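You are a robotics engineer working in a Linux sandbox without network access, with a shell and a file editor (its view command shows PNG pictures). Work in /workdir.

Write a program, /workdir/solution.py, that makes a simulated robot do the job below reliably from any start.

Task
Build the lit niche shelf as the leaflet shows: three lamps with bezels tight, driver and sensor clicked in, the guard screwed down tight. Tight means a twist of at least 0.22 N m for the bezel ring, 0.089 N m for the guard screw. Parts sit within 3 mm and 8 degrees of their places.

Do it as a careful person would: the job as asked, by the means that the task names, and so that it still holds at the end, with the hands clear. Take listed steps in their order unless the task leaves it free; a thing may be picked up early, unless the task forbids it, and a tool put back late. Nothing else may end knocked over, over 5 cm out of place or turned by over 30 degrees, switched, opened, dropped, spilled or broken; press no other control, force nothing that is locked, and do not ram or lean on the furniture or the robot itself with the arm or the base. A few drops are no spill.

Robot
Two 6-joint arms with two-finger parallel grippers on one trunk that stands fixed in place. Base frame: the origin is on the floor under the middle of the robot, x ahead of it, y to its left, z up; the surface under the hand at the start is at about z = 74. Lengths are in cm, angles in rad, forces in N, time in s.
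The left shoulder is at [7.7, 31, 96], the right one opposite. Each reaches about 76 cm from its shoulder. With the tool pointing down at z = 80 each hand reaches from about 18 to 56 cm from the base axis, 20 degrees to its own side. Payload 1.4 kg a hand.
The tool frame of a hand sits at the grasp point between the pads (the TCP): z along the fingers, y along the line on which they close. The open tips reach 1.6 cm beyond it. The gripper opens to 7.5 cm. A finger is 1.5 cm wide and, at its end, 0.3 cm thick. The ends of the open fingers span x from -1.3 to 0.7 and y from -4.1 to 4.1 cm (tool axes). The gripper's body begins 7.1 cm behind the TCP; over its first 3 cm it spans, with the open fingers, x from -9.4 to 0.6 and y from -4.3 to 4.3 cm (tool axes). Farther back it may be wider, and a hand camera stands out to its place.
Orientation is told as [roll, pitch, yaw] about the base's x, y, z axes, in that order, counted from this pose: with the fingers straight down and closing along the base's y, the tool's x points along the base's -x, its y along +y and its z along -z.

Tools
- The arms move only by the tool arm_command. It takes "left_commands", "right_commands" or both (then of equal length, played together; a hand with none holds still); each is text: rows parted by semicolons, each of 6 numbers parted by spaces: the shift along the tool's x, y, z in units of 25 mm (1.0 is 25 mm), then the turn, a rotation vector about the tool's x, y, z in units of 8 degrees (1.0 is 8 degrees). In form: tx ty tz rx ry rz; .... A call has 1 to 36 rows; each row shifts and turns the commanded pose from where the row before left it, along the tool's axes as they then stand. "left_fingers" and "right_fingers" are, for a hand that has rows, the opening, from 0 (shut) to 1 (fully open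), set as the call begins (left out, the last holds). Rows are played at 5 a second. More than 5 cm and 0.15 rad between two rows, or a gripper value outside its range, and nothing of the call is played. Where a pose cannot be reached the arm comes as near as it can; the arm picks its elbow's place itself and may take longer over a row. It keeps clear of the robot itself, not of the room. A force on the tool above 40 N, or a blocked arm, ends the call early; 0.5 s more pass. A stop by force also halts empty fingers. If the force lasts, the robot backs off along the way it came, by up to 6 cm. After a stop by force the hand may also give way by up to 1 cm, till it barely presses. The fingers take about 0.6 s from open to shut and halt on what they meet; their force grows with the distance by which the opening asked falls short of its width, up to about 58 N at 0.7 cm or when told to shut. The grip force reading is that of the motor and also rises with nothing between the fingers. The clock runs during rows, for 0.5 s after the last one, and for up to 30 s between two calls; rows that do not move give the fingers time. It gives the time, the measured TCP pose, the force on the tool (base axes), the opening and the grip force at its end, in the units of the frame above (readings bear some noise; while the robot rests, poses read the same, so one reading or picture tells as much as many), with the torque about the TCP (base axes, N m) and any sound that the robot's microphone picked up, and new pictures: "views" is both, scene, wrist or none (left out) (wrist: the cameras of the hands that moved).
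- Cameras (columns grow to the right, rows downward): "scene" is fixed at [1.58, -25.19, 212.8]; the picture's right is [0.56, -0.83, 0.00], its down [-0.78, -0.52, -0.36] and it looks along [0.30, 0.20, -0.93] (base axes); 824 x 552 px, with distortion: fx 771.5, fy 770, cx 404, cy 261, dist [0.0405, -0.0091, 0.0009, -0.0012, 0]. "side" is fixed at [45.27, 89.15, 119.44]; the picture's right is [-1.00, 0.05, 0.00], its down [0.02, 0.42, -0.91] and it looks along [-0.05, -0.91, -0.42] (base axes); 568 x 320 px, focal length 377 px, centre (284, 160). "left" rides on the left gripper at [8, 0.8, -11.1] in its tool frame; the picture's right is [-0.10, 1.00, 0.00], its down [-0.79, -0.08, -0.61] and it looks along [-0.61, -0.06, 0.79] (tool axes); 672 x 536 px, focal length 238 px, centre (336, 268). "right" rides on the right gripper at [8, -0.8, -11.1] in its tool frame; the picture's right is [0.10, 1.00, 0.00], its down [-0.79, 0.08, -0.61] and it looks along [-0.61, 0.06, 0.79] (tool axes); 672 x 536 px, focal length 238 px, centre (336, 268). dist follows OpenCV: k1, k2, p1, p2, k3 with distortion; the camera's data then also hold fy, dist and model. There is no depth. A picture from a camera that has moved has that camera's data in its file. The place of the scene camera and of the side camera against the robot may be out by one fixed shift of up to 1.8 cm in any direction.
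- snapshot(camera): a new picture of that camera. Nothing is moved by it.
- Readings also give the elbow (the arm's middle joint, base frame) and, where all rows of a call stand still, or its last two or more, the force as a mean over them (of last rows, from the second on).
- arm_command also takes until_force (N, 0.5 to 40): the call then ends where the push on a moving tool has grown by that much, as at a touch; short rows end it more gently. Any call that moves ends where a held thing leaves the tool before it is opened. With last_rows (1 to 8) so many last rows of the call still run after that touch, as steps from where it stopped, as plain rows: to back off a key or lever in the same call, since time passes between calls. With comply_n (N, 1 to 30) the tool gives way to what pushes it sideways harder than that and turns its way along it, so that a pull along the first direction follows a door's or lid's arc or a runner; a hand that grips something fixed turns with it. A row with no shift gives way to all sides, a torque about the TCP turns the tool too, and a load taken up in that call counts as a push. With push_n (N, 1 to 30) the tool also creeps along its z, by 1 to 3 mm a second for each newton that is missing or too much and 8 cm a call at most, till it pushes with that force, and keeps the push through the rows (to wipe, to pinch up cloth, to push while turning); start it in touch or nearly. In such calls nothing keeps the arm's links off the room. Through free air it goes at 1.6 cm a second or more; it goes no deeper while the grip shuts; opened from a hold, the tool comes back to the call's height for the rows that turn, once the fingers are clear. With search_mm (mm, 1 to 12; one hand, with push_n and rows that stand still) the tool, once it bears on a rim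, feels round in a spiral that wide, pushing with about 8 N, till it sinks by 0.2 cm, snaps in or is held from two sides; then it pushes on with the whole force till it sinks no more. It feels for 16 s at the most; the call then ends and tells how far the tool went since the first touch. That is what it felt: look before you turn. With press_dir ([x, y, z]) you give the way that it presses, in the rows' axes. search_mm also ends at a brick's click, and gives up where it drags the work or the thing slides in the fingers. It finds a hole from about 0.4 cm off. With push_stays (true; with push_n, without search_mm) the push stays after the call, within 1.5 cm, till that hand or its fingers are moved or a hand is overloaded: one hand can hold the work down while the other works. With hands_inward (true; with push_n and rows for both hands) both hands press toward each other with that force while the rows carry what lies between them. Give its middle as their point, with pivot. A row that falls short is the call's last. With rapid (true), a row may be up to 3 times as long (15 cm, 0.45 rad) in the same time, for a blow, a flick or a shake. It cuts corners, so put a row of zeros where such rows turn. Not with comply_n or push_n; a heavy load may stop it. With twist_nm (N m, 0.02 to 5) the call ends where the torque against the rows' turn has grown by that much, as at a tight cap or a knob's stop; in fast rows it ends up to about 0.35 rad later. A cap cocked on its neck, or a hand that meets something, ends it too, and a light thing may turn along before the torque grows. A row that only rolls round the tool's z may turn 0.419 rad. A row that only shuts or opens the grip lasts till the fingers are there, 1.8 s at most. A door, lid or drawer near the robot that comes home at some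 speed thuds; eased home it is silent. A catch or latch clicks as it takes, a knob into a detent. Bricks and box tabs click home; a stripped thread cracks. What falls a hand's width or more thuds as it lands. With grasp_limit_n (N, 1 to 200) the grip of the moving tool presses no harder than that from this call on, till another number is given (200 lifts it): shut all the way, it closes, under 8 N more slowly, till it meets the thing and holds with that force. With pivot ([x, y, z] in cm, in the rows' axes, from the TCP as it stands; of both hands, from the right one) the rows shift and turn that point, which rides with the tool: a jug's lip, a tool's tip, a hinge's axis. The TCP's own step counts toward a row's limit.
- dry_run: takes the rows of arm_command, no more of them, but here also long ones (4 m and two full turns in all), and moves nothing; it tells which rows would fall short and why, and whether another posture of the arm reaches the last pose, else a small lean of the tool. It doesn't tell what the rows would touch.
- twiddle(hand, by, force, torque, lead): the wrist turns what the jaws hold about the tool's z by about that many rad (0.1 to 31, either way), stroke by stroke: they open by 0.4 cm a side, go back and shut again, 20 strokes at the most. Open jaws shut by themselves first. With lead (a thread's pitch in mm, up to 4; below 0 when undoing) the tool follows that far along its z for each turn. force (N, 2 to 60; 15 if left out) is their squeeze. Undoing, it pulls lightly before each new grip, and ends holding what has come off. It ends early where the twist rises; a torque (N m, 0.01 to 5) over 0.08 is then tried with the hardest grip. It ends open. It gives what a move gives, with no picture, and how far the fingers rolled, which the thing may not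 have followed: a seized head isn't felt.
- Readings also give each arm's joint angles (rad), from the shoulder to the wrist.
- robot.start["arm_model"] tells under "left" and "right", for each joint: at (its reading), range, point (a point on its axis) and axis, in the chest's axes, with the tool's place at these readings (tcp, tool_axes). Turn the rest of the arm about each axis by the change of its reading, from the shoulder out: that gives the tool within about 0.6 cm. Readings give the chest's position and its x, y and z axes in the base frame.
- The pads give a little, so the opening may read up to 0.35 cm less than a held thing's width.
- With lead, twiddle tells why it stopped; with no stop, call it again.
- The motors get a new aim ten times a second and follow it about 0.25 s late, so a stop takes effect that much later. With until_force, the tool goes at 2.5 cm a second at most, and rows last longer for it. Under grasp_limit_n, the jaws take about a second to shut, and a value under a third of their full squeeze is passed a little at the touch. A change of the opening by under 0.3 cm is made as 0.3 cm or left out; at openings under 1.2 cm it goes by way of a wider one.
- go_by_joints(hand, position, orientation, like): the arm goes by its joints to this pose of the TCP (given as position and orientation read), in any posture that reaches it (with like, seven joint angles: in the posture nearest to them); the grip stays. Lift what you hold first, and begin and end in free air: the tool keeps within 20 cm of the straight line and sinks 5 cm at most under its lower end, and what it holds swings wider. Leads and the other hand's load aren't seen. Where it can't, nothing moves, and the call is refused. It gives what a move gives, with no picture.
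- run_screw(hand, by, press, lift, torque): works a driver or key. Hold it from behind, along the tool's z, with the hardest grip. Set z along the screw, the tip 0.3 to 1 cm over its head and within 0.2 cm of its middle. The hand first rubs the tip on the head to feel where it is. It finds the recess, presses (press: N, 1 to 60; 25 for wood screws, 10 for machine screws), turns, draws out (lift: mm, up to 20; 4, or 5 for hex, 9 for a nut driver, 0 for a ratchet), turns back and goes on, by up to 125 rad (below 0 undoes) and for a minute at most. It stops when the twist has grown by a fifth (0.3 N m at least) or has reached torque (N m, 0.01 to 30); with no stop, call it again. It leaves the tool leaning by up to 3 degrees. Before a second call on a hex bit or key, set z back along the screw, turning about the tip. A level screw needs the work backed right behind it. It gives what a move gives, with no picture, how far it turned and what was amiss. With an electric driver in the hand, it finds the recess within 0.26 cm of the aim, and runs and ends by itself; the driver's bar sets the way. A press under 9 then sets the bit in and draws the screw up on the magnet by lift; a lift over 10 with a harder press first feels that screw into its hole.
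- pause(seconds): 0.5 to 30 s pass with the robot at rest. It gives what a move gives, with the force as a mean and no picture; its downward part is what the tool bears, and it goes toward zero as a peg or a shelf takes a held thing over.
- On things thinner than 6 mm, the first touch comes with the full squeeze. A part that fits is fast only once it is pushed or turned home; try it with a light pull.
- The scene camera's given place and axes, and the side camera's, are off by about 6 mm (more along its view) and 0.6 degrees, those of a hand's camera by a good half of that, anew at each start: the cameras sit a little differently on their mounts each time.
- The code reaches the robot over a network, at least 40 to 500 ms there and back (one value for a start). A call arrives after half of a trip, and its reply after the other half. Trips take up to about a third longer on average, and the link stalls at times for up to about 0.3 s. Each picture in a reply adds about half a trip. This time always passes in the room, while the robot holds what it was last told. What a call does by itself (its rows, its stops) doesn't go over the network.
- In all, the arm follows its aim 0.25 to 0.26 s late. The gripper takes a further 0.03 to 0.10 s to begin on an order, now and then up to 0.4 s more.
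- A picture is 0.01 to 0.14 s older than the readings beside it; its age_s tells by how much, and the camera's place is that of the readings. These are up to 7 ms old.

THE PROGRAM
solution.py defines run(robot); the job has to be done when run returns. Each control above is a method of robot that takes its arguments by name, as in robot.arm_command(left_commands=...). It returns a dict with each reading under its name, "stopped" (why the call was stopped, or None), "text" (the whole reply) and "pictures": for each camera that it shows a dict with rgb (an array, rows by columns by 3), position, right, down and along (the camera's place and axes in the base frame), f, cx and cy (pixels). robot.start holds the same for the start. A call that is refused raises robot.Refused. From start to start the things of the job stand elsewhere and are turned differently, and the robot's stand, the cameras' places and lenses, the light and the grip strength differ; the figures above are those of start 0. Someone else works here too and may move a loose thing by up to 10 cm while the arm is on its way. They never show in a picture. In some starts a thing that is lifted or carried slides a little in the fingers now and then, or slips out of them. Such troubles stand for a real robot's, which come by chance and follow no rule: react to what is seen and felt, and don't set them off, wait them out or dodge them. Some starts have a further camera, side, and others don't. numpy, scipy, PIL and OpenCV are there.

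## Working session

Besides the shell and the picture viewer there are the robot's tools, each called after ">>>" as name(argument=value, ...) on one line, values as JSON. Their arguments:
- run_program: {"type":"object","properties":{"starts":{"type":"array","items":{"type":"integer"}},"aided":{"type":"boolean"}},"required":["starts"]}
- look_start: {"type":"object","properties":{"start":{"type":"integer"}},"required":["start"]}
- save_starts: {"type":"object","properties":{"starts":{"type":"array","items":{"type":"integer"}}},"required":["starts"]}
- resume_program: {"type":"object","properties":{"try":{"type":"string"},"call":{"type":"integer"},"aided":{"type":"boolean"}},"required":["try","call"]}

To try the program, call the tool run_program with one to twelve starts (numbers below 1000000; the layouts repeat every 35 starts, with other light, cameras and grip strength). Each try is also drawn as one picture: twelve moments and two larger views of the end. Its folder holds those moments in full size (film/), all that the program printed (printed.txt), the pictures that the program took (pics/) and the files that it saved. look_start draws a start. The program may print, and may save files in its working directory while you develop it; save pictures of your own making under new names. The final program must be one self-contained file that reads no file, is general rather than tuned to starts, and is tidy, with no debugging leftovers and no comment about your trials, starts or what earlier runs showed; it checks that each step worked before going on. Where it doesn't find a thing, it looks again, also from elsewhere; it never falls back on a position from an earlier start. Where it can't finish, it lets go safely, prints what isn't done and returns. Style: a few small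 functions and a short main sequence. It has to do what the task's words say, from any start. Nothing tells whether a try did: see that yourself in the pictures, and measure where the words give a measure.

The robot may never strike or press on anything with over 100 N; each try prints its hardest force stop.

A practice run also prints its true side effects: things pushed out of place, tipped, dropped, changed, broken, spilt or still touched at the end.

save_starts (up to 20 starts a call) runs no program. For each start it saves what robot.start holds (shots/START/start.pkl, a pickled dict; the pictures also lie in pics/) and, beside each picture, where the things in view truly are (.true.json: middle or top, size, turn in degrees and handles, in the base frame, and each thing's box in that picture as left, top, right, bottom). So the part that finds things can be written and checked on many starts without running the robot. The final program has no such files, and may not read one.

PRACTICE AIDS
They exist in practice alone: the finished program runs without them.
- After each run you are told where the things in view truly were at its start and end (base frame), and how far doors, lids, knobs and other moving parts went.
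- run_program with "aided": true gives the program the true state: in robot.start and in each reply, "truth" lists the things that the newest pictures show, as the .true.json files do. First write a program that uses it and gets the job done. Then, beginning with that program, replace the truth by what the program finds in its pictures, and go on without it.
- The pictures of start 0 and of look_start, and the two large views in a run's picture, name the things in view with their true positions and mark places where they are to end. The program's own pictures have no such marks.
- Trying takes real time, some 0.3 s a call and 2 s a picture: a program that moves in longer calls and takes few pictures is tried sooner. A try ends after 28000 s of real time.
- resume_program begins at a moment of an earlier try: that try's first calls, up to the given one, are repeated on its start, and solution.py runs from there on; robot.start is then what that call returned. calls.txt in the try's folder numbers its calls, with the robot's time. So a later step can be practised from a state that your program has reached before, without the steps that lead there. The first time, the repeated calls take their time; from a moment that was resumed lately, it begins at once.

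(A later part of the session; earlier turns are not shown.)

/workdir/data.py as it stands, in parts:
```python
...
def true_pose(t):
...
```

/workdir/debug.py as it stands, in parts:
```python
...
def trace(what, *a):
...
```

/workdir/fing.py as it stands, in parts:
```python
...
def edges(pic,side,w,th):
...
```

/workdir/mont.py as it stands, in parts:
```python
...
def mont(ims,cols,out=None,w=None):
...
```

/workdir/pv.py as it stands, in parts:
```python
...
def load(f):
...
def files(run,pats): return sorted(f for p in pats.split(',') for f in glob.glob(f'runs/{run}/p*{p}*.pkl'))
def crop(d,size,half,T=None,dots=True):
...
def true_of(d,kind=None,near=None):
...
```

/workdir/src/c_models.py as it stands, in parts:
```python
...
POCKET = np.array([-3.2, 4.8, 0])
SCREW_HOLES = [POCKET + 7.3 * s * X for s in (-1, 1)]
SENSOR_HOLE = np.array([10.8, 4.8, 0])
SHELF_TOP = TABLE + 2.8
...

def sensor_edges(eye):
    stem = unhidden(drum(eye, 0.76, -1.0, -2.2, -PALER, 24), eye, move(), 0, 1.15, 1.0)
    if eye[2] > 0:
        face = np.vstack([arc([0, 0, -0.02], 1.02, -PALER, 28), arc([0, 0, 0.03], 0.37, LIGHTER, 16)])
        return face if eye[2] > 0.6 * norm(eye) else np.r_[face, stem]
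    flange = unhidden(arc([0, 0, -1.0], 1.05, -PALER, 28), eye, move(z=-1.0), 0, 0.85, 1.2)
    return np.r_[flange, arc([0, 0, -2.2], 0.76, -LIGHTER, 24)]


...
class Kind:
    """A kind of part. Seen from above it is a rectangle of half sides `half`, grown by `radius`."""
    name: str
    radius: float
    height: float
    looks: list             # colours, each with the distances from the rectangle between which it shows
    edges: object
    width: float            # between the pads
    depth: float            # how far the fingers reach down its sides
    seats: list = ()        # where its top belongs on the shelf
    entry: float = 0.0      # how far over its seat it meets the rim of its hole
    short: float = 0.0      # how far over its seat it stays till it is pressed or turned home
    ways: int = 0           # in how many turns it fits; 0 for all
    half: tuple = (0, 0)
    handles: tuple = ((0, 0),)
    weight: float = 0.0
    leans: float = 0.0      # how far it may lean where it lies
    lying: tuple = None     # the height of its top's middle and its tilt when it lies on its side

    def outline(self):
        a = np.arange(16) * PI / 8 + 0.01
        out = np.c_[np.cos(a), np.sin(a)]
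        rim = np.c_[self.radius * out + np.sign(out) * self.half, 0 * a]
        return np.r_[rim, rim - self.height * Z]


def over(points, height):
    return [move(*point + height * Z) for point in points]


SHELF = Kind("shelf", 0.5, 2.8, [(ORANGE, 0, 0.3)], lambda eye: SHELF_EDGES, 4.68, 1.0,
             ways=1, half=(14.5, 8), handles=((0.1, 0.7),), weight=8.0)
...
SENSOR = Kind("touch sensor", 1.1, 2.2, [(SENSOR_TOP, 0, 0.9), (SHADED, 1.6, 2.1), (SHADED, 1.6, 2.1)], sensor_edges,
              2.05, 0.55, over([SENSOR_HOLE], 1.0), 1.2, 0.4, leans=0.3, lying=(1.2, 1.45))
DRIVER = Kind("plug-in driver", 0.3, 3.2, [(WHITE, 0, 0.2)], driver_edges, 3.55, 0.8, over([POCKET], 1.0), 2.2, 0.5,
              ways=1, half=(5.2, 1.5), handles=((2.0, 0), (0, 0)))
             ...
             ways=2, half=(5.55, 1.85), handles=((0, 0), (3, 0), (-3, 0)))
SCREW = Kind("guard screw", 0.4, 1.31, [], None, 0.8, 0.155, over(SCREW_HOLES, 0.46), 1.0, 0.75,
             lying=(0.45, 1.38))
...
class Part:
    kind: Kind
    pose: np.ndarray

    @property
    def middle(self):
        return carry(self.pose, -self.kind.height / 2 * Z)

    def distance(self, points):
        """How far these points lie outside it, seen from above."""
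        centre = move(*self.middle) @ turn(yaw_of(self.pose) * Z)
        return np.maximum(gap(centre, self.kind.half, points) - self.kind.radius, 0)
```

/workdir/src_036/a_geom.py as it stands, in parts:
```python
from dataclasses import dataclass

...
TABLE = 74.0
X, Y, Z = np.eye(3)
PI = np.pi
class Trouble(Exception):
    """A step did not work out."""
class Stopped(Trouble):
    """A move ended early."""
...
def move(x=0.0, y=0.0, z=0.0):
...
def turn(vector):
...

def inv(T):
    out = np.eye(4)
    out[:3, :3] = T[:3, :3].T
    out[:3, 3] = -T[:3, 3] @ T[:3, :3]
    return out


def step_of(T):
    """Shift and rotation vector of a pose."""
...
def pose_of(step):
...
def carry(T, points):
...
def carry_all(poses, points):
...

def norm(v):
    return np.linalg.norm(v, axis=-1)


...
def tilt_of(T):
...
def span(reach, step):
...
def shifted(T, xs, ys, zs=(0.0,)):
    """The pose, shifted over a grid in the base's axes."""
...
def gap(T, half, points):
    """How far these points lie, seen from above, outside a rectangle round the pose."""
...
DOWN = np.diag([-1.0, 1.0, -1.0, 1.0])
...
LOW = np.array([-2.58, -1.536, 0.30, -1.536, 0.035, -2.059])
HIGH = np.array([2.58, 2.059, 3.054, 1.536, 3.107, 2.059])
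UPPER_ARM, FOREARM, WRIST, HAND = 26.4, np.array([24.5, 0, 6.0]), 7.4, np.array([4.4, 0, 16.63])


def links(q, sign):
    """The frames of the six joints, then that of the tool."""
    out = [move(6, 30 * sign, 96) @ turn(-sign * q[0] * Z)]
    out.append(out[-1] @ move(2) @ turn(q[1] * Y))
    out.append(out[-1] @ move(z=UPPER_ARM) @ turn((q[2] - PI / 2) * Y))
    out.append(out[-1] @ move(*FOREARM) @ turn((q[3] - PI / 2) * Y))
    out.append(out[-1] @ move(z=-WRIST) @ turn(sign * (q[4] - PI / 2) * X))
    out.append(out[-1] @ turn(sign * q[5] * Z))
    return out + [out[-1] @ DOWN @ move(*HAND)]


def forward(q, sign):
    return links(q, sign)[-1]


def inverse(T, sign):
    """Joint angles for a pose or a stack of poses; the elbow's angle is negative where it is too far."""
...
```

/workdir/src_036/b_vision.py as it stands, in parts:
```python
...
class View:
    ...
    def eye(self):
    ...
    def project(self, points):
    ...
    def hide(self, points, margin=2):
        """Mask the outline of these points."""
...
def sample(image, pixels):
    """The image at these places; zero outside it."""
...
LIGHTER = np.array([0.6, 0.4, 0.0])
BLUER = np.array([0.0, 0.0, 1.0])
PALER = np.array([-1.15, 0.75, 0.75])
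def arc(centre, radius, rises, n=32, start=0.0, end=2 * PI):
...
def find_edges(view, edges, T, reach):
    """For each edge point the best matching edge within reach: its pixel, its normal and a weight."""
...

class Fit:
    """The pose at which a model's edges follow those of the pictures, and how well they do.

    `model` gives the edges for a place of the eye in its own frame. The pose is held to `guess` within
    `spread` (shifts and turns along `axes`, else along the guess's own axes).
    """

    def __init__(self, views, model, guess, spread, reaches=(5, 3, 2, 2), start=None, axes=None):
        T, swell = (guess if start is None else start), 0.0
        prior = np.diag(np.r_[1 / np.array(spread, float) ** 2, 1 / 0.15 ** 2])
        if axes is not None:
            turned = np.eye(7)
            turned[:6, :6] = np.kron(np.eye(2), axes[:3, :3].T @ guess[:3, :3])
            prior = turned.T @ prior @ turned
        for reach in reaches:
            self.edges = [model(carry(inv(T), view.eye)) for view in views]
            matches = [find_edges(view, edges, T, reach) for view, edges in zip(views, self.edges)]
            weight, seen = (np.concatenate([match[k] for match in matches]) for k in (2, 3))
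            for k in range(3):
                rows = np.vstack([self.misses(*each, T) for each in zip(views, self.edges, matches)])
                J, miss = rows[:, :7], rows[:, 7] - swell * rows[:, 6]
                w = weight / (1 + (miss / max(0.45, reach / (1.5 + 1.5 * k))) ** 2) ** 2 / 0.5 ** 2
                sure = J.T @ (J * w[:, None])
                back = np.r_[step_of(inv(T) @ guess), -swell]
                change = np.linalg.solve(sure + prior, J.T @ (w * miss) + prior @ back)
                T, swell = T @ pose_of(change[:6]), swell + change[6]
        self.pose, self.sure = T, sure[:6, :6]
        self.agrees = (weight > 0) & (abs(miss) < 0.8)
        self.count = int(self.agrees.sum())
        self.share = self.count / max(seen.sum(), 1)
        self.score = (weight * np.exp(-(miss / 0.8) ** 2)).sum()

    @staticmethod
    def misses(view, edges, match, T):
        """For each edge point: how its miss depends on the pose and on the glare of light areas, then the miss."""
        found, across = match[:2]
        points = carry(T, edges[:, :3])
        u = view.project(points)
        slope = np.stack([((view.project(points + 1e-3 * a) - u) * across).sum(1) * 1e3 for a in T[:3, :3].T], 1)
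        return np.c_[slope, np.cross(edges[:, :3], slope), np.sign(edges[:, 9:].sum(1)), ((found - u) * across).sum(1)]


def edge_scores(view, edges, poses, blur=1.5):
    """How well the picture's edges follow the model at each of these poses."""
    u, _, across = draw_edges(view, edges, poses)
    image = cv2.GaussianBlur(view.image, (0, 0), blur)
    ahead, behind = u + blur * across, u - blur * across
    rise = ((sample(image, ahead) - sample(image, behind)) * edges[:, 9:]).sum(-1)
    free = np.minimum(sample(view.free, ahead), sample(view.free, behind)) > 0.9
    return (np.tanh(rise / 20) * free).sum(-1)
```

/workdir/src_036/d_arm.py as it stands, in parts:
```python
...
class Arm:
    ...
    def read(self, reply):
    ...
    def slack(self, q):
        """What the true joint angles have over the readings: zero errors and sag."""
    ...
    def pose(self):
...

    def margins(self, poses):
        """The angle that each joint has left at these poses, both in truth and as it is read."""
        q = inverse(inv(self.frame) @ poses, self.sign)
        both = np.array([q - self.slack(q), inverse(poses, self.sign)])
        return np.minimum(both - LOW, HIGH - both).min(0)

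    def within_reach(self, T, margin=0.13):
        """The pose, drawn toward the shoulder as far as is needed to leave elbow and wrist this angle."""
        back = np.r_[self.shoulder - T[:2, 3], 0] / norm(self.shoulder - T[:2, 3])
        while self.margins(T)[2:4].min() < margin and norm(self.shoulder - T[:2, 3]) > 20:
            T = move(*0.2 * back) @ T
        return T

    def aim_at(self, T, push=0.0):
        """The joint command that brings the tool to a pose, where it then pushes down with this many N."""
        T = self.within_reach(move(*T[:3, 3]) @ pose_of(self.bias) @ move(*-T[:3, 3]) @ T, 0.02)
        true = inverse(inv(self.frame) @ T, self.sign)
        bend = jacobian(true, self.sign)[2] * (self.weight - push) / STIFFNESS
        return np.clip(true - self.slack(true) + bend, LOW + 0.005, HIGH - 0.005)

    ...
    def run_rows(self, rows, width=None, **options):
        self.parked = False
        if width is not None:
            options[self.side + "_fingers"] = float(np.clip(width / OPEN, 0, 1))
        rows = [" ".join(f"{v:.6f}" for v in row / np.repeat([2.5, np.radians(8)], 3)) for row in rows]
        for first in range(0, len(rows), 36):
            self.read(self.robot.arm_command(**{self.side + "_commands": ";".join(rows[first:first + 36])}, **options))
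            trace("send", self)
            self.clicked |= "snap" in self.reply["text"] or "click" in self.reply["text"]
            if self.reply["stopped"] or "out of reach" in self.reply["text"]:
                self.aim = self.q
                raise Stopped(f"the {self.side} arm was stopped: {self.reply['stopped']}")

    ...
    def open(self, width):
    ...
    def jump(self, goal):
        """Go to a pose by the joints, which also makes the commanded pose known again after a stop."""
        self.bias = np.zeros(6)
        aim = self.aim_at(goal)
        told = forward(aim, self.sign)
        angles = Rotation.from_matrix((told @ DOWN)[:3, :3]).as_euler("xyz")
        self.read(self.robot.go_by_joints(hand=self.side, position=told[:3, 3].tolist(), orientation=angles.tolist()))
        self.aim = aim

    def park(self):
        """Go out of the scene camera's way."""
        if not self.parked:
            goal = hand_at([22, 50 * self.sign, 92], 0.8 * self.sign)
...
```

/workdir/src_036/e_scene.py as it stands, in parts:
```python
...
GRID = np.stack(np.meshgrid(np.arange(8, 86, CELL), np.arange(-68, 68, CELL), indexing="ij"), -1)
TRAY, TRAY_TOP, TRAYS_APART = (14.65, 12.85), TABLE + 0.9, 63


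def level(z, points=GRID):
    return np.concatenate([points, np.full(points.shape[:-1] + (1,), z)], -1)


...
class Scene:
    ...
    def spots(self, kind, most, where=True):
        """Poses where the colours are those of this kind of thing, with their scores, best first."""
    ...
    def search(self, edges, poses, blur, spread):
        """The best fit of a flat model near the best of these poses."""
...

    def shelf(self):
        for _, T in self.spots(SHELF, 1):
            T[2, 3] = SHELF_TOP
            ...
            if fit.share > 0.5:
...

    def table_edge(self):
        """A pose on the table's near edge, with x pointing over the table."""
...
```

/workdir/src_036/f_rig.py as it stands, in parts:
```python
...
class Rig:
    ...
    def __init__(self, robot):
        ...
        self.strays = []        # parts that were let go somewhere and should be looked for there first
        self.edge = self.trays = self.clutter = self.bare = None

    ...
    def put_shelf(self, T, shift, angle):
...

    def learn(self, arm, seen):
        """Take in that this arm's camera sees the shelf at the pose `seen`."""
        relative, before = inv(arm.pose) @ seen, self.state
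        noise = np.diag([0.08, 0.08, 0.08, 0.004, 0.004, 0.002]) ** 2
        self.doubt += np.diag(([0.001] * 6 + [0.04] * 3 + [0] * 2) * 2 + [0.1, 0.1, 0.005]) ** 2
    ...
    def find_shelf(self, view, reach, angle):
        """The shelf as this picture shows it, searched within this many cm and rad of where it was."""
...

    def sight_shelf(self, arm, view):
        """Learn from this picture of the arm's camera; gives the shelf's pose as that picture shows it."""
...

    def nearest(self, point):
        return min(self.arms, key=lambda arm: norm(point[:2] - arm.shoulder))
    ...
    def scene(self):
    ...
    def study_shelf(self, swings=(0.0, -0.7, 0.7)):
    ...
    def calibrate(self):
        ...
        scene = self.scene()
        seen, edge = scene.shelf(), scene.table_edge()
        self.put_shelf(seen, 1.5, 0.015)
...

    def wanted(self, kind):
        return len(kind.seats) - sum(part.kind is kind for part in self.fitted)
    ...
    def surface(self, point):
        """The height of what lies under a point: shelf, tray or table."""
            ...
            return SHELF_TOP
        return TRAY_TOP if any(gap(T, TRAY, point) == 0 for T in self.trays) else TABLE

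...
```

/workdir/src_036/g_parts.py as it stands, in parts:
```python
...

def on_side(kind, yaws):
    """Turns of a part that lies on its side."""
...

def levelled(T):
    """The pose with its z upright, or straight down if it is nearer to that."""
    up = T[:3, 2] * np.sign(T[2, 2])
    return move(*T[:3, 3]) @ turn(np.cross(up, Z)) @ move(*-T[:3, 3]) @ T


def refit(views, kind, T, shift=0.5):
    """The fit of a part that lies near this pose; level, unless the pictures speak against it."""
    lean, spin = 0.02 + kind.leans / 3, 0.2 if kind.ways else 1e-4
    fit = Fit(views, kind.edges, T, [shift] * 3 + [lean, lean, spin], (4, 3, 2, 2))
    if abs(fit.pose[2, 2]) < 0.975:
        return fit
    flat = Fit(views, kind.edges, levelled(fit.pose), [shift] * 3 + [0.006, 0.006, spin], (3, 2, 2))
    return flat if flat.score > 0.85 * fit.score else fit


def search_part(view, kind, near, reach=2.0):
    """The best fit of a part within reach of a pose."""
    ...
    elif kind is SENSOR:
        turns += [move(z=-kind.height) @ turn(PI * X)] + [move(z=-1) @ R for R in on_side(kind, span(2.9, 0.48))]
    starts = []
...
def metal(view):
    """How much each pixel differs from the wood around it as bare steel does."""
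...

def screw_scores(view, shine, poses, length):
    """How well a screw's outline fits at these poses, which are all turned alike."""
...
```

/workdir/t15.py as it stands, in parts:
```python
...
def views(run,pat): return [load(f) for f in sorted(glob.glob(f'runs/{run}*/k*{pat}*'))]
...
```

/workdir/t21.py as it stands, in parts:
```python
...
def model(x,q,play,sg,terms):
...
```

```bash
cd /workdir; python3 - <<'E'
def sub(p,a,b):
    s=open(p).read();assert s.count(a)==1,(p,a,s.count(a));open(p,'w').write(s.replace(a,b))
p='src/a_geom.py'
sub(p,'''def inv(T):''','''def spin(axis, angle):
    """The turn about an axis for an angle, or the turns for an array of them."""
    K, a = np.pad(np.cross(np.eye(3), axis), (0, 1)), np.asarray(angle)[..., None, None]
    return np.eye(4) + np.sin(a) * K + (1 - np.cos(a)) * (K @ K)


def inv(T):''')
s=open(p).read();a=s.index('def links(q, sign):');b=s.index('def forward(q, sign):')
s=s[:a]+'''def links(q, sign):
    """The frames of the six joints, then that of the tool."""
    q = np.moveaxis(q, -1, 0)
    out = [move(6, 30 * sign, 96) @ spin(Z, -sign * q[0])]
    out.append(out[-1] @ move(2) @ spin(Y, q[1]))
    out.append(out[-1] @ move(z=UPPER_ARM) @ spin(Y, q[2] - PI / 2))
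    out.append(out[-1] @ move(*FOREARM) @ spin(Y, q[3] - PI / 2))
    out.append(out[-1] @ move(z=-WRIST) @ spin(X, sign * (q[4] - PI / 2)))
    out.append(out[-1] @ spin(Z, sign * q[5]))
    return out + [out[-1] @ DOWN @ move(*HAND)]


'''+s[b:]
s=s.replace('''np.array([4.4, 0, 16.63])
''','''np.array([4.4, 0, 16.63])
# The robot keeps these balls round a hand (middle, radius) out of these boxes round its body (middle, half sides).
HAND_BALLS = np.array([[8.4, 0, -11.3, 2], [-4.1, 0, -6.5, 7.2], [-2.2, 0, -1.7, 5]])
BODY_BOXES = np.array([[[1, 0, 72.3], [15, 44.5, 12.3]], [[6.1, 30, 98.7], [5.1, 3.7, 7.8]], [[-5.4, 0, 100], [8.6, 19, 30]]])
''')
s+='''

def body_clearance(poses):
    balls = carry_all(poses, HAND_BALLS[:, :3])
    balls[..., 1] = abs(balls[..., 1])
    outside = np.maximum(abs(balls[..., None, :] - BODY_BOXES[:, 0]) - BODY_BOXES[:, 1], 0)
    return (norm(outside).min(-1) - HAND_BALLS[:, 3]).min(-1)
'''
open(p,'w').write(s)

p='src/b_vision.py'
s=open(p).read();a=s.index('class Fit:');b=s.index('def edge_scores(')
s=s[:a]+'''class Fit:
    """The pose at which a model's edges follow those of the pictures, and how well they do.

    `model` gives the edges for a place of the eye in its own frame. The pose is held to `guess` within `spread`
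    (shifts and turns along `axes`, else along the guess's own axes). Light areas may glare by a part of a pixel,
    and the model's size may be off by the share `scale`.
    """

    def __init__(self, views, model, guess, spread, reaches=(5, 3, 2, 2), start=None, axes=None, scale=1e-4):
        T, flaws, turned = (guess if start is None else start), np.zeros(2), np.eye(8)
        if axes is not None:
            turned[:6, :6] = np.kron(np.eye(2), axes[:3, :3].T @ guess[:3, :3])
        prior = turned.T @ np.diag(1 / np.r_[spread, 0.15, scale] ** 2) @ turned
        for reach in reaches:
            self.edges = [model(carry(inv(T), view.eye)) for view in views]
            matches = [find_edges(view, edges, T, reach) for view, edges in zip(views, self.edges)]
            weight, seen = (np.concatenate([match[k] for match in matches]) for k in (2, 3))
            for k in range(3):
                rows = np.vstack([self.misses(*each, T) for each in zip(views, self.edges, matches)])
                J, miss = rows[:, :8], rows[:, 8] - rows[:, 6:8] @ flaws
                w = weight / (1 + (miss / max(0.45, reach / (1.5 + 1.5 * k))) ** 2) ** 2 / 0.5 ** 2
                back = np.r_[step_of(inv(T) @ guess), -flaws]
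                change = np.linalg.solve(J.T @ (J * w[:, None]) + prior, J.T @ (w * miss) + prior @ back)
                T, flaws = T @ pose_of(change[:6]), flaws + change[6:]
        self.pose = T
        self.agrees = (weight > 0) & (abs(miss) < 0.8)
        self.count = int(self.agrees.sum())
        self.share = self.count / max(seen.sum(), 1)
        self.score = (weight * np.exp(-(miss / 0.8) ** 2)).sum()

    @staticmethod
    def misses(view, edges, match, T):
        """For each edge point: how its miss depends on the pose, the glare and the size; then the miss."""
        found, across = match[:2]
        points = carry(T, edges[:, :3])
        u = view.project(points)
        slope = np.stack([((view.project(points + 1e-3 * a) - u) * across).sum(1) * 1e3 for a in T[:3, :3].T], 1)
        return np.c_[slope, np.cross(edges[:, :3], slope), np.sign(edges[:, 9:].sum(1)), (slope * edges[:, :3]).sum(1),
                     ((found - u) * across).sum(1)]


'''+s[b:]
open(p,'w').write(s)

p='src/c_models.py'
sub(p,'''        face = np.vstack([arc([0, 0, -0.02], 1.02, -PALER, 28), arc([0, 0, 0.03], 0.37, LIGHTER, 16)])''',
'''        face = np.vstack([arc([0, 0, -SZ], SR, -PALER, 28), arc([0, 0, 0.02], SD, X - Z, 20)])''')
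sub(p,'def sensor_edges(eye):','SZ,SR,SD=.05,1.07,.37\ndef sensor_edges(eye):')
E
cat > t51.py <<'E'
import pv
from pv import *
import dev
D=[]
for f in files('036*','examine_sensor,high_sensor,hover_sensor,check_sensor'):
    d=load(f);t=true_of(d)
    if t is None or t['tilt']>2: continue
    T=true_pose(t)
    if norm((T-d['pose'])[:2,3])>1.5: continue
    D.append((d['view'],move(*T[:3,3])))
for sz,sr,sd in [(.02,1.02,.37),(.05,1.05,.37),(.05,1.07,.37),(.05,1.07,.39),(.08,1.07,.39),(.1,1.09,.39),(.02,1.05,.39)]:
    dev.SZ,dev.SR,dev.SD=sz,sr,sd;R=[]
    for v,T in D:
        k=SENSOR;poses=shifted(T,span(.6,.1),span(.6,.1));G=poses[np.argmax(edge_scores(v,k.edges(carry(inv(T),v.eye)),poses))]
        fit=Fit([v],k.edges,G,[.5,.5,.5,.006,.006,1e-4],(4,3,2,2,2));R.append((10*(fit.pose-T)[2,3],fit.share,fit.score))
    R=np.array(R);print(sz,sr,sd,len(R),R.mean(0),R.std(0),R[:,1].min())
E
python3 t51.py
```

```text
0.02 1.02 0.37 22 [ 2.686  0.83  33.091] [4.322 0.093 5.57 ] 0.5625
0.05 1.05 0.37 22 [ 1.29   0.838 34.516] [4.758 0.082 5.001] 0.6458333333333334
0.05 1.07 0.37 22 [ 0.039  0.843 34.948] [5.039 0.084 4.851] 0.6458333333333334
0.05 1.07 0.39 22 [-1.797  0.831 32.934] [4.635 0.081 4.984] 0.6458333333333334
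0.08 1.07 0.39 22 [-1.326  0.845 33.14 ] [4.226 0.084 4.834] 0.6458333333333334
0.1 1.09 0.39 22 [-2.703  0.851 34.021] [4.1   0.081 4.591] 0.6458333333333334
0.02 1.05 0.39 22 [-0.765  0.823 31.756] [4.594 0.08  5.191] 0.6041666666666666
```

```bash
cd /workdir
cat > ed.py <<'E'
def sub(p,a,b):
    p='/workdir/'+p;s=open(p).read();assert s.count(a)==1,(p,a,s.count(a));open(p,'w').write(s.replace(a,b))
def cut(p,a,b,new):
    "replace from the start of text a up to (not including) text b; b=None: to the end"
    p='/workdir/'+p;s=open(p).read();assert s.count(a)==1,(p,a,s.count(a));i=s.index(a);j=len(s) if b is None else s.index(b,i+1)
    open(p,'w').write(s[:i]+new+s[j:])
E
python3 - <<'E'
from ed import *
p='src/a_geom.py'
sub(p,'from dataclasses import dataclass','from dataclasses import dataclass, field')
sub(p,'''def norm(v):''','''def swung(T, vector):
    """The pose, turned where it stands by a rotation vector in the base's axes."""
    return move(*T[:3, 3]) @ turn(vector) @ move(*-T[:3, 3]) @ T


def norm(v):''')
p='src/c_models.py'
sub(p,'SZ,SR,SD=.05,1.07,.37\n','')
sub(p,'arc([0, 0, -SZ], SR, -PALER, 28), arc([0, 0, 0.02], SD, X - Z, 20)','arc([0, 0, -0.06], 1.07, -PALER, 28), arc([0, 0, 0.02], 0.375, -BLUER + X, 20)')
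cut(p,'    lying: tuple = None','def over(points','''    lying: float = 0.0      # its tilt when it lies on its side, if it is apt to
    profile: tuple = ()     # radius and depth of rings round it, unless it is as wide all the way down

    def outline(self):
        a = np.arange(16) * PI / 8 + 0.01
        out = np.c_[np.cos(a), np.sin(a)]
        rings = self.profile or ((self.radius, 0), (self.radius, self.height))
        return np.vstack([np.c_[r * out + np.sign(out) * self.half, 0 * a - depth] for r, depth in rings])

    def resting(self, R, point):
        """The pose in which it rests on a point when it is turned like this."""
        middle = carry(R, -self.height / 2 * Z)
        return move(*point - np.r_[middle[:2], carry(R, self.outline())[:, 2].min()]) @ R

    def on_side(self, n, tilt=None):
        return [turn(a * Z) @ turn((self.lying if tilt is None else tilt) * Y) for a in np.arange(n) * 2 * PI / n]


''')
sub(p,'''2.05, 0.55, over([SENSOR_HOLE], 1.0), 1.2, 0.4, leans=0.3, lying=(1.2, 1.45))''',
'''2.1, 0.55, over([SENSOR_HOLE], 1.0), 1.2, 0.25, leans=0.3, lying=1.45,
              profile=((1.1, 0), (1.1, 1.0), (0.76, 2.2)))''')
sub(p,'over([POCKET], 1.0), 2.2, 0.5,','over([POCKET], 1.0), 2.2, 0.25,')
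cut(p,'SCREW = Kind(','PARTS =','''SCREW = Kind("guard screw", 0.4, 1.75, [], None, 0.8, 0.33, over(SCREW_HOLES, 0.67), 1.25, 1.0, lying=1.39,
             profile=((0.2, 0), (0.4, 0.14), (0.4, 0.52), (0.2, 0.52), (0.2, 1.6), (0.1, 1.75)))
''')
sub(p,'''    kind: Kind
    pose: np.ndarray
''','''    kind: Kind
    pose: np.ndarray
    sightings: list = field(default_factory=list)   # lines of sight through its top, as pairs of points
''')

p='src/d_arm.py'
cut(p,'    def margins(self, poses):','    def aim_at(','''    def margins(self, poses):
        """The angle that each joint has left at these poses, then the hand's room from the body (dm)."""
        q = inverse(inv(self.frame) @ poses, self.sign)
        both = np.array([q - self.slack(q), inverse(poses, self.sign)])
        room = (body_clearance(forward(both[0], self.sign)) - 0.7) / 10
        return np.concatenate([np.minimum(both - LOW, HIGH - both).min(0), room[..., None]], -1)

    def within_reach(self, T, margin=0.13):
        """The pose, shifted as far as is needed to leave elbow and wrist this angle and to clear the body."""
        back = np.r_[self.shoulder - T[:2, 3], 0] / norm(self.shoulder - T[:2, 3])
        while self.margins(T)[2:4].min() < margin and norm(self.shoulder - T[:2, 3]) > 20:
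            T = move(*0.2 * back) @ T
        while self.margins(T)[6] < margin and T[0, 3] < 36:
            T = move(0.2, 0, 0.1) @ T
        return T

''')
sub(p,'''move(*T[:3, 3]) @ pose_of(self.bias) @ move(*-T[:3, 3]) @ T, 0.02)''','''move(*self.bias[:3]) @ swung(T, self.bias[3:]), 0.02)''')
sub(p,'''        self.read(self.robot.go_by_joints(hand=self.side, position=told[:3, 3].tolist(), orientation=angles.tolist()))
        self.aim = aim
''','''        try:
            self.read(self.robot.go_by_joints(hand=self.side, position=told[:3, 3].tolist(), orientation=angles.tolist()))
        except self.robot.Refused as refusal:
            raise Stopped(f"the {self.side} arm could not go by its joints") from refusal
        self.aim = self.q if self.reply["stopped"] else aim
''')
sub(p,'''arm was stopped: {self.reply['stopped']}")''','''arm was stopped: {self.reply['stopped'] or 'out of reach'}")''')

p='src/e_scene.py'
sub(p,'''TABLE + 0.9, 63
''','''TABLE + 0.9, 63
# The wooden holders on the left and the right tray: middle of the top, half sides, radius.
HOLDERS = ([((-9.2, y, 1.5), (0, 0), 3.1) for y in (-9, 0, 9)] + [((1.3, y, 0.9), (1.2, 1.7), 0) for y in (-9, 0, 9)],
           [((-1.8, y, 0.9), (2.2, 0.4), 0) for y in (3.3, 8.7)]
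           + [((-1.5, -8.1, 1.2), (0, 0), 1.3), ((11.4, -9.2, 0.5), (1.15, 2.9), 0)])
''')
cut(p,'    def shelf(self):','    def table_edge(','''    def shelf(self, model):
        """The shelf's pose, for a model of its edges."""
        for _, T in self.spots(SHELF, 1):
            T[2, 3] = SHELF_TOP
            poses = [shifted(T @ turn((a + b) * Z), span(1.5, 0.3), span(1.5, 0.3)) for a in (0, PI) for b in span(0.08, 0.04)]
            fit = self.search(model(1000 * Z)[::2], np.concatenate(poses), 1.5, 1.0)
            trace("scene shelf", fit.share)
            if fit.share > 0.45:
                return fit.pose
        raise Trouble("the shelf is not in sight")

''')

p='src/f_rig.py'
sub(p,'''        self.edge = self.trays''','''        self.misses = []        # poses of the tool at which a grasp has failed
        self.edge = self.trays''')
sub(p,'''    def learn(self, arm, seen):
        """Take in that this arm's camera sees the shelf at the pose `seen`."""''','''    def learn(self, arm, seen, vagueness):
        """Take in that this arm's camera sees the shelf at the pose `seen`."""''')
sub(p,'''np.diag([0.08, 0.08, 0.08, 0.004, 0.004, 0.002]) ** 2''','''(vagueness * np.diag([0.08, 0.08, 0.08, 0.004, 0.004, 0.002])) ** 2''')
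cut(p,'    def sight_shelf(self','    def nearest(','''    def sight_shelf(self, arm, view, covered=None):
        """Learn from this picture of the arm's camera; gives the shelf's pose as that picture shows it."""
        view, covered = copy(view), Part(arm.load.kind, arm.pose @ arm.load.pose) if arm.load else covered
        if covered:
            view.free = view.free.copy()
            view.hide(carry(covered.pose, covered.kind.outline()), 4)
        for reach, angle, share, count in ((1.2, 0.03, 0.45, 35), (3, 0.12, 0.55, 60)):
            fit = self.find_shelf(view, reach, angle)
            trace("shelf", reach, fit.count, round(fit.share, 2))
            if fit.share > share and fit.count > count:
                relative = inv(arm.pose) @ fit.pose
                if norm((fit.pose - self.shelf)[:2, 3]) > 0.7 and self.trays:
                    self.put_shelf(fit.pose, 0.5, 0.03)
                self.learn(arm, fit.pose, max(1, 140 / fit.count))
                return arm.pose @ relative
        raise Trouble("the shelf is not where it was")

''')
sub('src/a_geom.py','from dataclasses','from copy import copy\nfrom dataclasses')
sub(p,'seen, edge = scene.shelf(), scene','seen, edge = scene.shelf(self.shelf_edges), scene')
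sub(p,'''    def wanted(self''','''    def refind_shelf(self):
        seen = self.scene().shelf(self.shelf_edges)
        if norm(step_of(inv(self.shelf) @ seen) * [1, 1, 0, 0, 0, 15]) > 1.2:
            self.put_shelf(seen, 1.0, 0.02)
            self.study_shelf()

    def wanted(self''')
sub(p,'''any(gap(T, TRAY, point) == 0 for''','''any(gap(T, TRAY, point) < 0.3 for''')

p='src/g_parts.py'
cut(p,'def on_side(kind','def refit(','''def levelled(T):
    """The pose with its z upright, or straight down if it is nearer to that."""
    return swung(T, np.cross(T[:3, 2] * np.sign(T[2, 2]), Z))


def across(view, T, reach, step):
    """The pose, shifted over a grid that faces the camera."""
    return view.pose @ shifted(inv(view.pose) @ T, span(reach, step), span(reach, step))


def best_of(view, kind, poses, blur=1.5):
    poses = np.array(poses)
    edges = kind.edges(carry(inv(poses[len(poses) // 2]), view.eye))
    return poses[np.argmax(edge_scores(view, edges, poses, blur))]


''')
cut(p,'def refit(','def search_part(','''def refit(views, kind, T, shift=0.5):
    """The fit of a part that lies near this pose; level, unless the pictures speak against it."""
    lean, twist, scale = 0.02 + kind.leans / 3, 0.2 if kind.ways else 1e-4, 0.05 if kind.lying else 0.003
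    fit = Fit(views, kind.edges, T, [shift] * 3 + [lean, lean, twist], (4, 3, 2, 2), scale=scale)
    if abs(fit.pose[2, 2]) < 0.975:
        return fit
    flat = Fit(views, kind.edges, levelled(fit.pose), [shift] * 3 + [0.006, 0.006, twist], (3, 2, 2), scale=scale)
    return flat if flat.score > 0.85 * fit.score else fit


''')
sub(p,'''        turns += [move(z=-kind.height) @ turn(PI * X)] + [move(z=-1) @ R for R in on_side(kind, span(2.9, 0.48))]''',
'''        turns += [kind.resting(R, -kind.height * Z) for R in kind.on_side(1, PI) + kind.on_side(13)]''')
cut(p,'def screw_scores(',None,'''def match_screw(view, shine, poses):
    """Score and pose of the best match of a screw's outline among these poses, which are all turned alike."""
    T, mask = poses[len(poses) // 2], np.zeros((64, 64), np.uint8)
    middle, outline = view.project(carry(T, -0.6 * Z)), SCREW.outline()
    if T[2, 2] > 0.99:
        outline[:, 2] = np.maximum(outline[:, 2], -1.25)
    for points in np.split(carry(T, outline), 2):
        hull = cv2.convexHull((16 * (view.project(points) - middle + 32)).astype(np.int32))
        cv2.fillConvexPoly(mask, hull, 255, cv2.LINE_AA, 4)
    away = cv2.distanceTransform((mask < 70).astype(np.uint8), cv2.DIST_L2, 3)
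    offsets = np.argwhere(away < 4.5)[:, ::-1] - 32
    inside, sector = away[away < 4.5] == 0, (np.arctan2(*offsets.T) % (2 * PI) // (PI / 3))
    zones = np.array([inside] + [~inside & (sector == k) for k in range(6)], np.float32).T
    pixels = view.project(carry_all(poses, -0.6 * Z[None])) + offsets
    free = sample(view.free, pixels)
    means = (sample(shine, pixels) * free) @ zones / np.maximum(free @ zones, 0.5 * zones.sum(0) + 1e-6)
    scores = means[:, 0] - 0.7 * means[:, 1:].mean(1) - 0.4 * means[:, 1:].max(1)
    return scores.max(), poses[np.argmax(scores)]


def spot_screw(view, foot, reach):
    """Scores and poses of a screw that stands or lies near this point of a surface, one for each way it may be turned."""
    shine, grid = metal(view), span(reach, 0.12)
    rough = [match_screw(view, shine, shifted(SCREW.resting(R, foot), grid, grid)) for R in [move()] + SCREW.on_side(12)]
    middle = Part(SCREW, max(rough, key=lambda match: match[0])[1]).middle
    return [match_screw(view, shine, across(view, SCREW.resting(R, np.r_[middle[:2], foot[2]]), 0.6, 0.06))
            for R in [move()] + SCREW.on_side(36)]


def settle(rig, part, eye):
    """Add a line of sight to a small part, and put the part where these lines meet what it rests on."""
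    part.sightings.append((eye, part.pose[:3, 3].copy()))
    ways = [(point - eye) / norm(point - eye) for eye, point in part.sightings]
    spreads = [0.15] * (len(ways) - 1) + [0.04]
    rows = np.vstack([(np.eye(3) - np.outer(way, way)) / spread for way, spread in zip(ways, spreads)])
    wanted = np.concatenate([block @ point for block, (_, point) in zip(np.split(rows, len(ways)), part.sightings)])
    rest, options = part.pose[2, 3] - carry(part.pose, part.kind.outline())[:, 2].min(), []
    for level, spread in ((TABLE, 0.12), (TRAY_TOP, 0.12), (SHELF_TOP, 0.12), (part.pose[2, 3] - rest, 1.0)):
        A, b = np.r_[rows, [Z / spread]], np.r_[wanted, (level + rest) / spread]
        point = np.linalg.lstsq(A, b, rcond=None)[0]
        odd = 6 * (rig.surface(point + part.middle - part.pose[:3, 3]) != level) + 2 * spread
        options.append((norm(A @ point - b) ** 2 + odd, point))
    trace("settle", part.kind.name, [round(o[0], 1) for o in options], min(options, key=lambda option: option[0])[1])
    part.pose[:3, 3] = min(options, key=lambda option: option[0])[1]


def track(views, part, reach):
    """The pose of a part that should lie within reach of where it was; the last picture is the newest."""
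    kind, view = part.kind, views[-1]
    if kind is SCREW:
        score, T = match_screw(view, metal(view), across(view, part.pose, reach, 0.04))
        good = score > 0.2
    else:
        fit = refit(views, kind, best_of(view, kind, across(view, part.pose, reach, 0.1)))
        score, T, good = fit.share, fit.pose, fit.share > 0.55
    trace("track", kind.name, round(score, 2), (T - part.pose)[:3, 3], "tilt", np.degrees(tilt_of(T)).round())
    if not good:
        raise Trouble(f"the {kind.name} is not where it was")
    return T


def track_load(view, hand, load):
    """How a part sits in the fingers, between which it may have slid or tipped."""
    kind, pads, before = load.kind, move(z=1.3), hand @ load.pose
    if kind is SCREW:
        score, T = match_screw(view, metal(view), np.array([hand @ move(x) @ load.pose for x in span(0.4, 0.03)]))
        trace("load", round(score, 2), (inv(hand) @ T - load.pose)[:3, 3] * 10)
        return inv(hand) @ T if score > 0.3 else load.pose
    axes, twist, scale = move(), 0.1 if kind.ways and not any(kind.half) else 0.02, 0.05 if kind.lying else 0.006
    axes[:3, :3] = np.c_[np.cross(hand[:3, 1], before[:3, 2]), hand[:3, 1], before[:3, 2]]
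    moved = best_of(view, kind, [hand @ move(x, 0, z) @ pads @ turn(a * Y) @ inv(pads) @ load.pose
                                 for x in span(0.9, 0.15) for z in span(0.6, 0.2) for a in span(0.36, 0.09)])
    still, slid = (Fit([view], kind.edges, T, [0.3, 0.06, deep, 0.012, tip, twist], (3, 2, 2), axes=axes, scale=scale)
                   for T, deep, tip in ((before, 0.06, 0.008), (moved, 0.15, 0.1)))
    fit = slid if slid.score > 1.1 * still.score + 3 else still
    trace("load", fit is slid, round(fit.share, 2), fit.count, step_of(inv(pads) @ inv(hand) @ fit.pose @ inv(load.pose) @ pads) * [10, 10, 10, 57, 57, 57])
    if fit.share < 0.45:
        raise Trouble(f"the {kind.name} has moved in the fingers")
    return inv(hand) @ fit.pose
''')
E
cat > t52.py <<'E'
from pv import *
import time
ims=[]
for f in files(sys.argv[1],'examine_screw'):
    d=load(f);T=d['pose'];v=d['view'];t=time.time()
    m=carry(T,-.65*Z);foot=np.r_[m[:2],T[2,3]-(1.31 if T[2,2]>.7 else .45)]
    r=spot_screw(v,foot,2.4);s=np.array([x[0] for x in r]);k=s.argmax();d['pose']=r[k][1]
    d['name']=d['name'].split('_')[0]+' %.2f k%d fl%.2f st%.2f'%(s[k],k,s[1+(k-1+18)%36],s[0])
    im=crop(d,190,30,dots=False);u=v.project(carry(d['pose'],-SCREW.height/3*Z)).astype(int)
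    for pts in np.split(carry(d['pose'],SCREW.outline()),2):
        cv2.polylines(im,[cv2.convexHull(((v.project(pts)-u+30.5)*190/60*16-8).astype(np.int32))],True,(0,255,0),1,cv2.LINE_AA,4)
    ims.append(im)
print(time.time()-t);mont(ims,8,'v/a.png')
E
rm -f v/a.png; python3 t52.py '036*'
```

```text
0.6663987636566162
```

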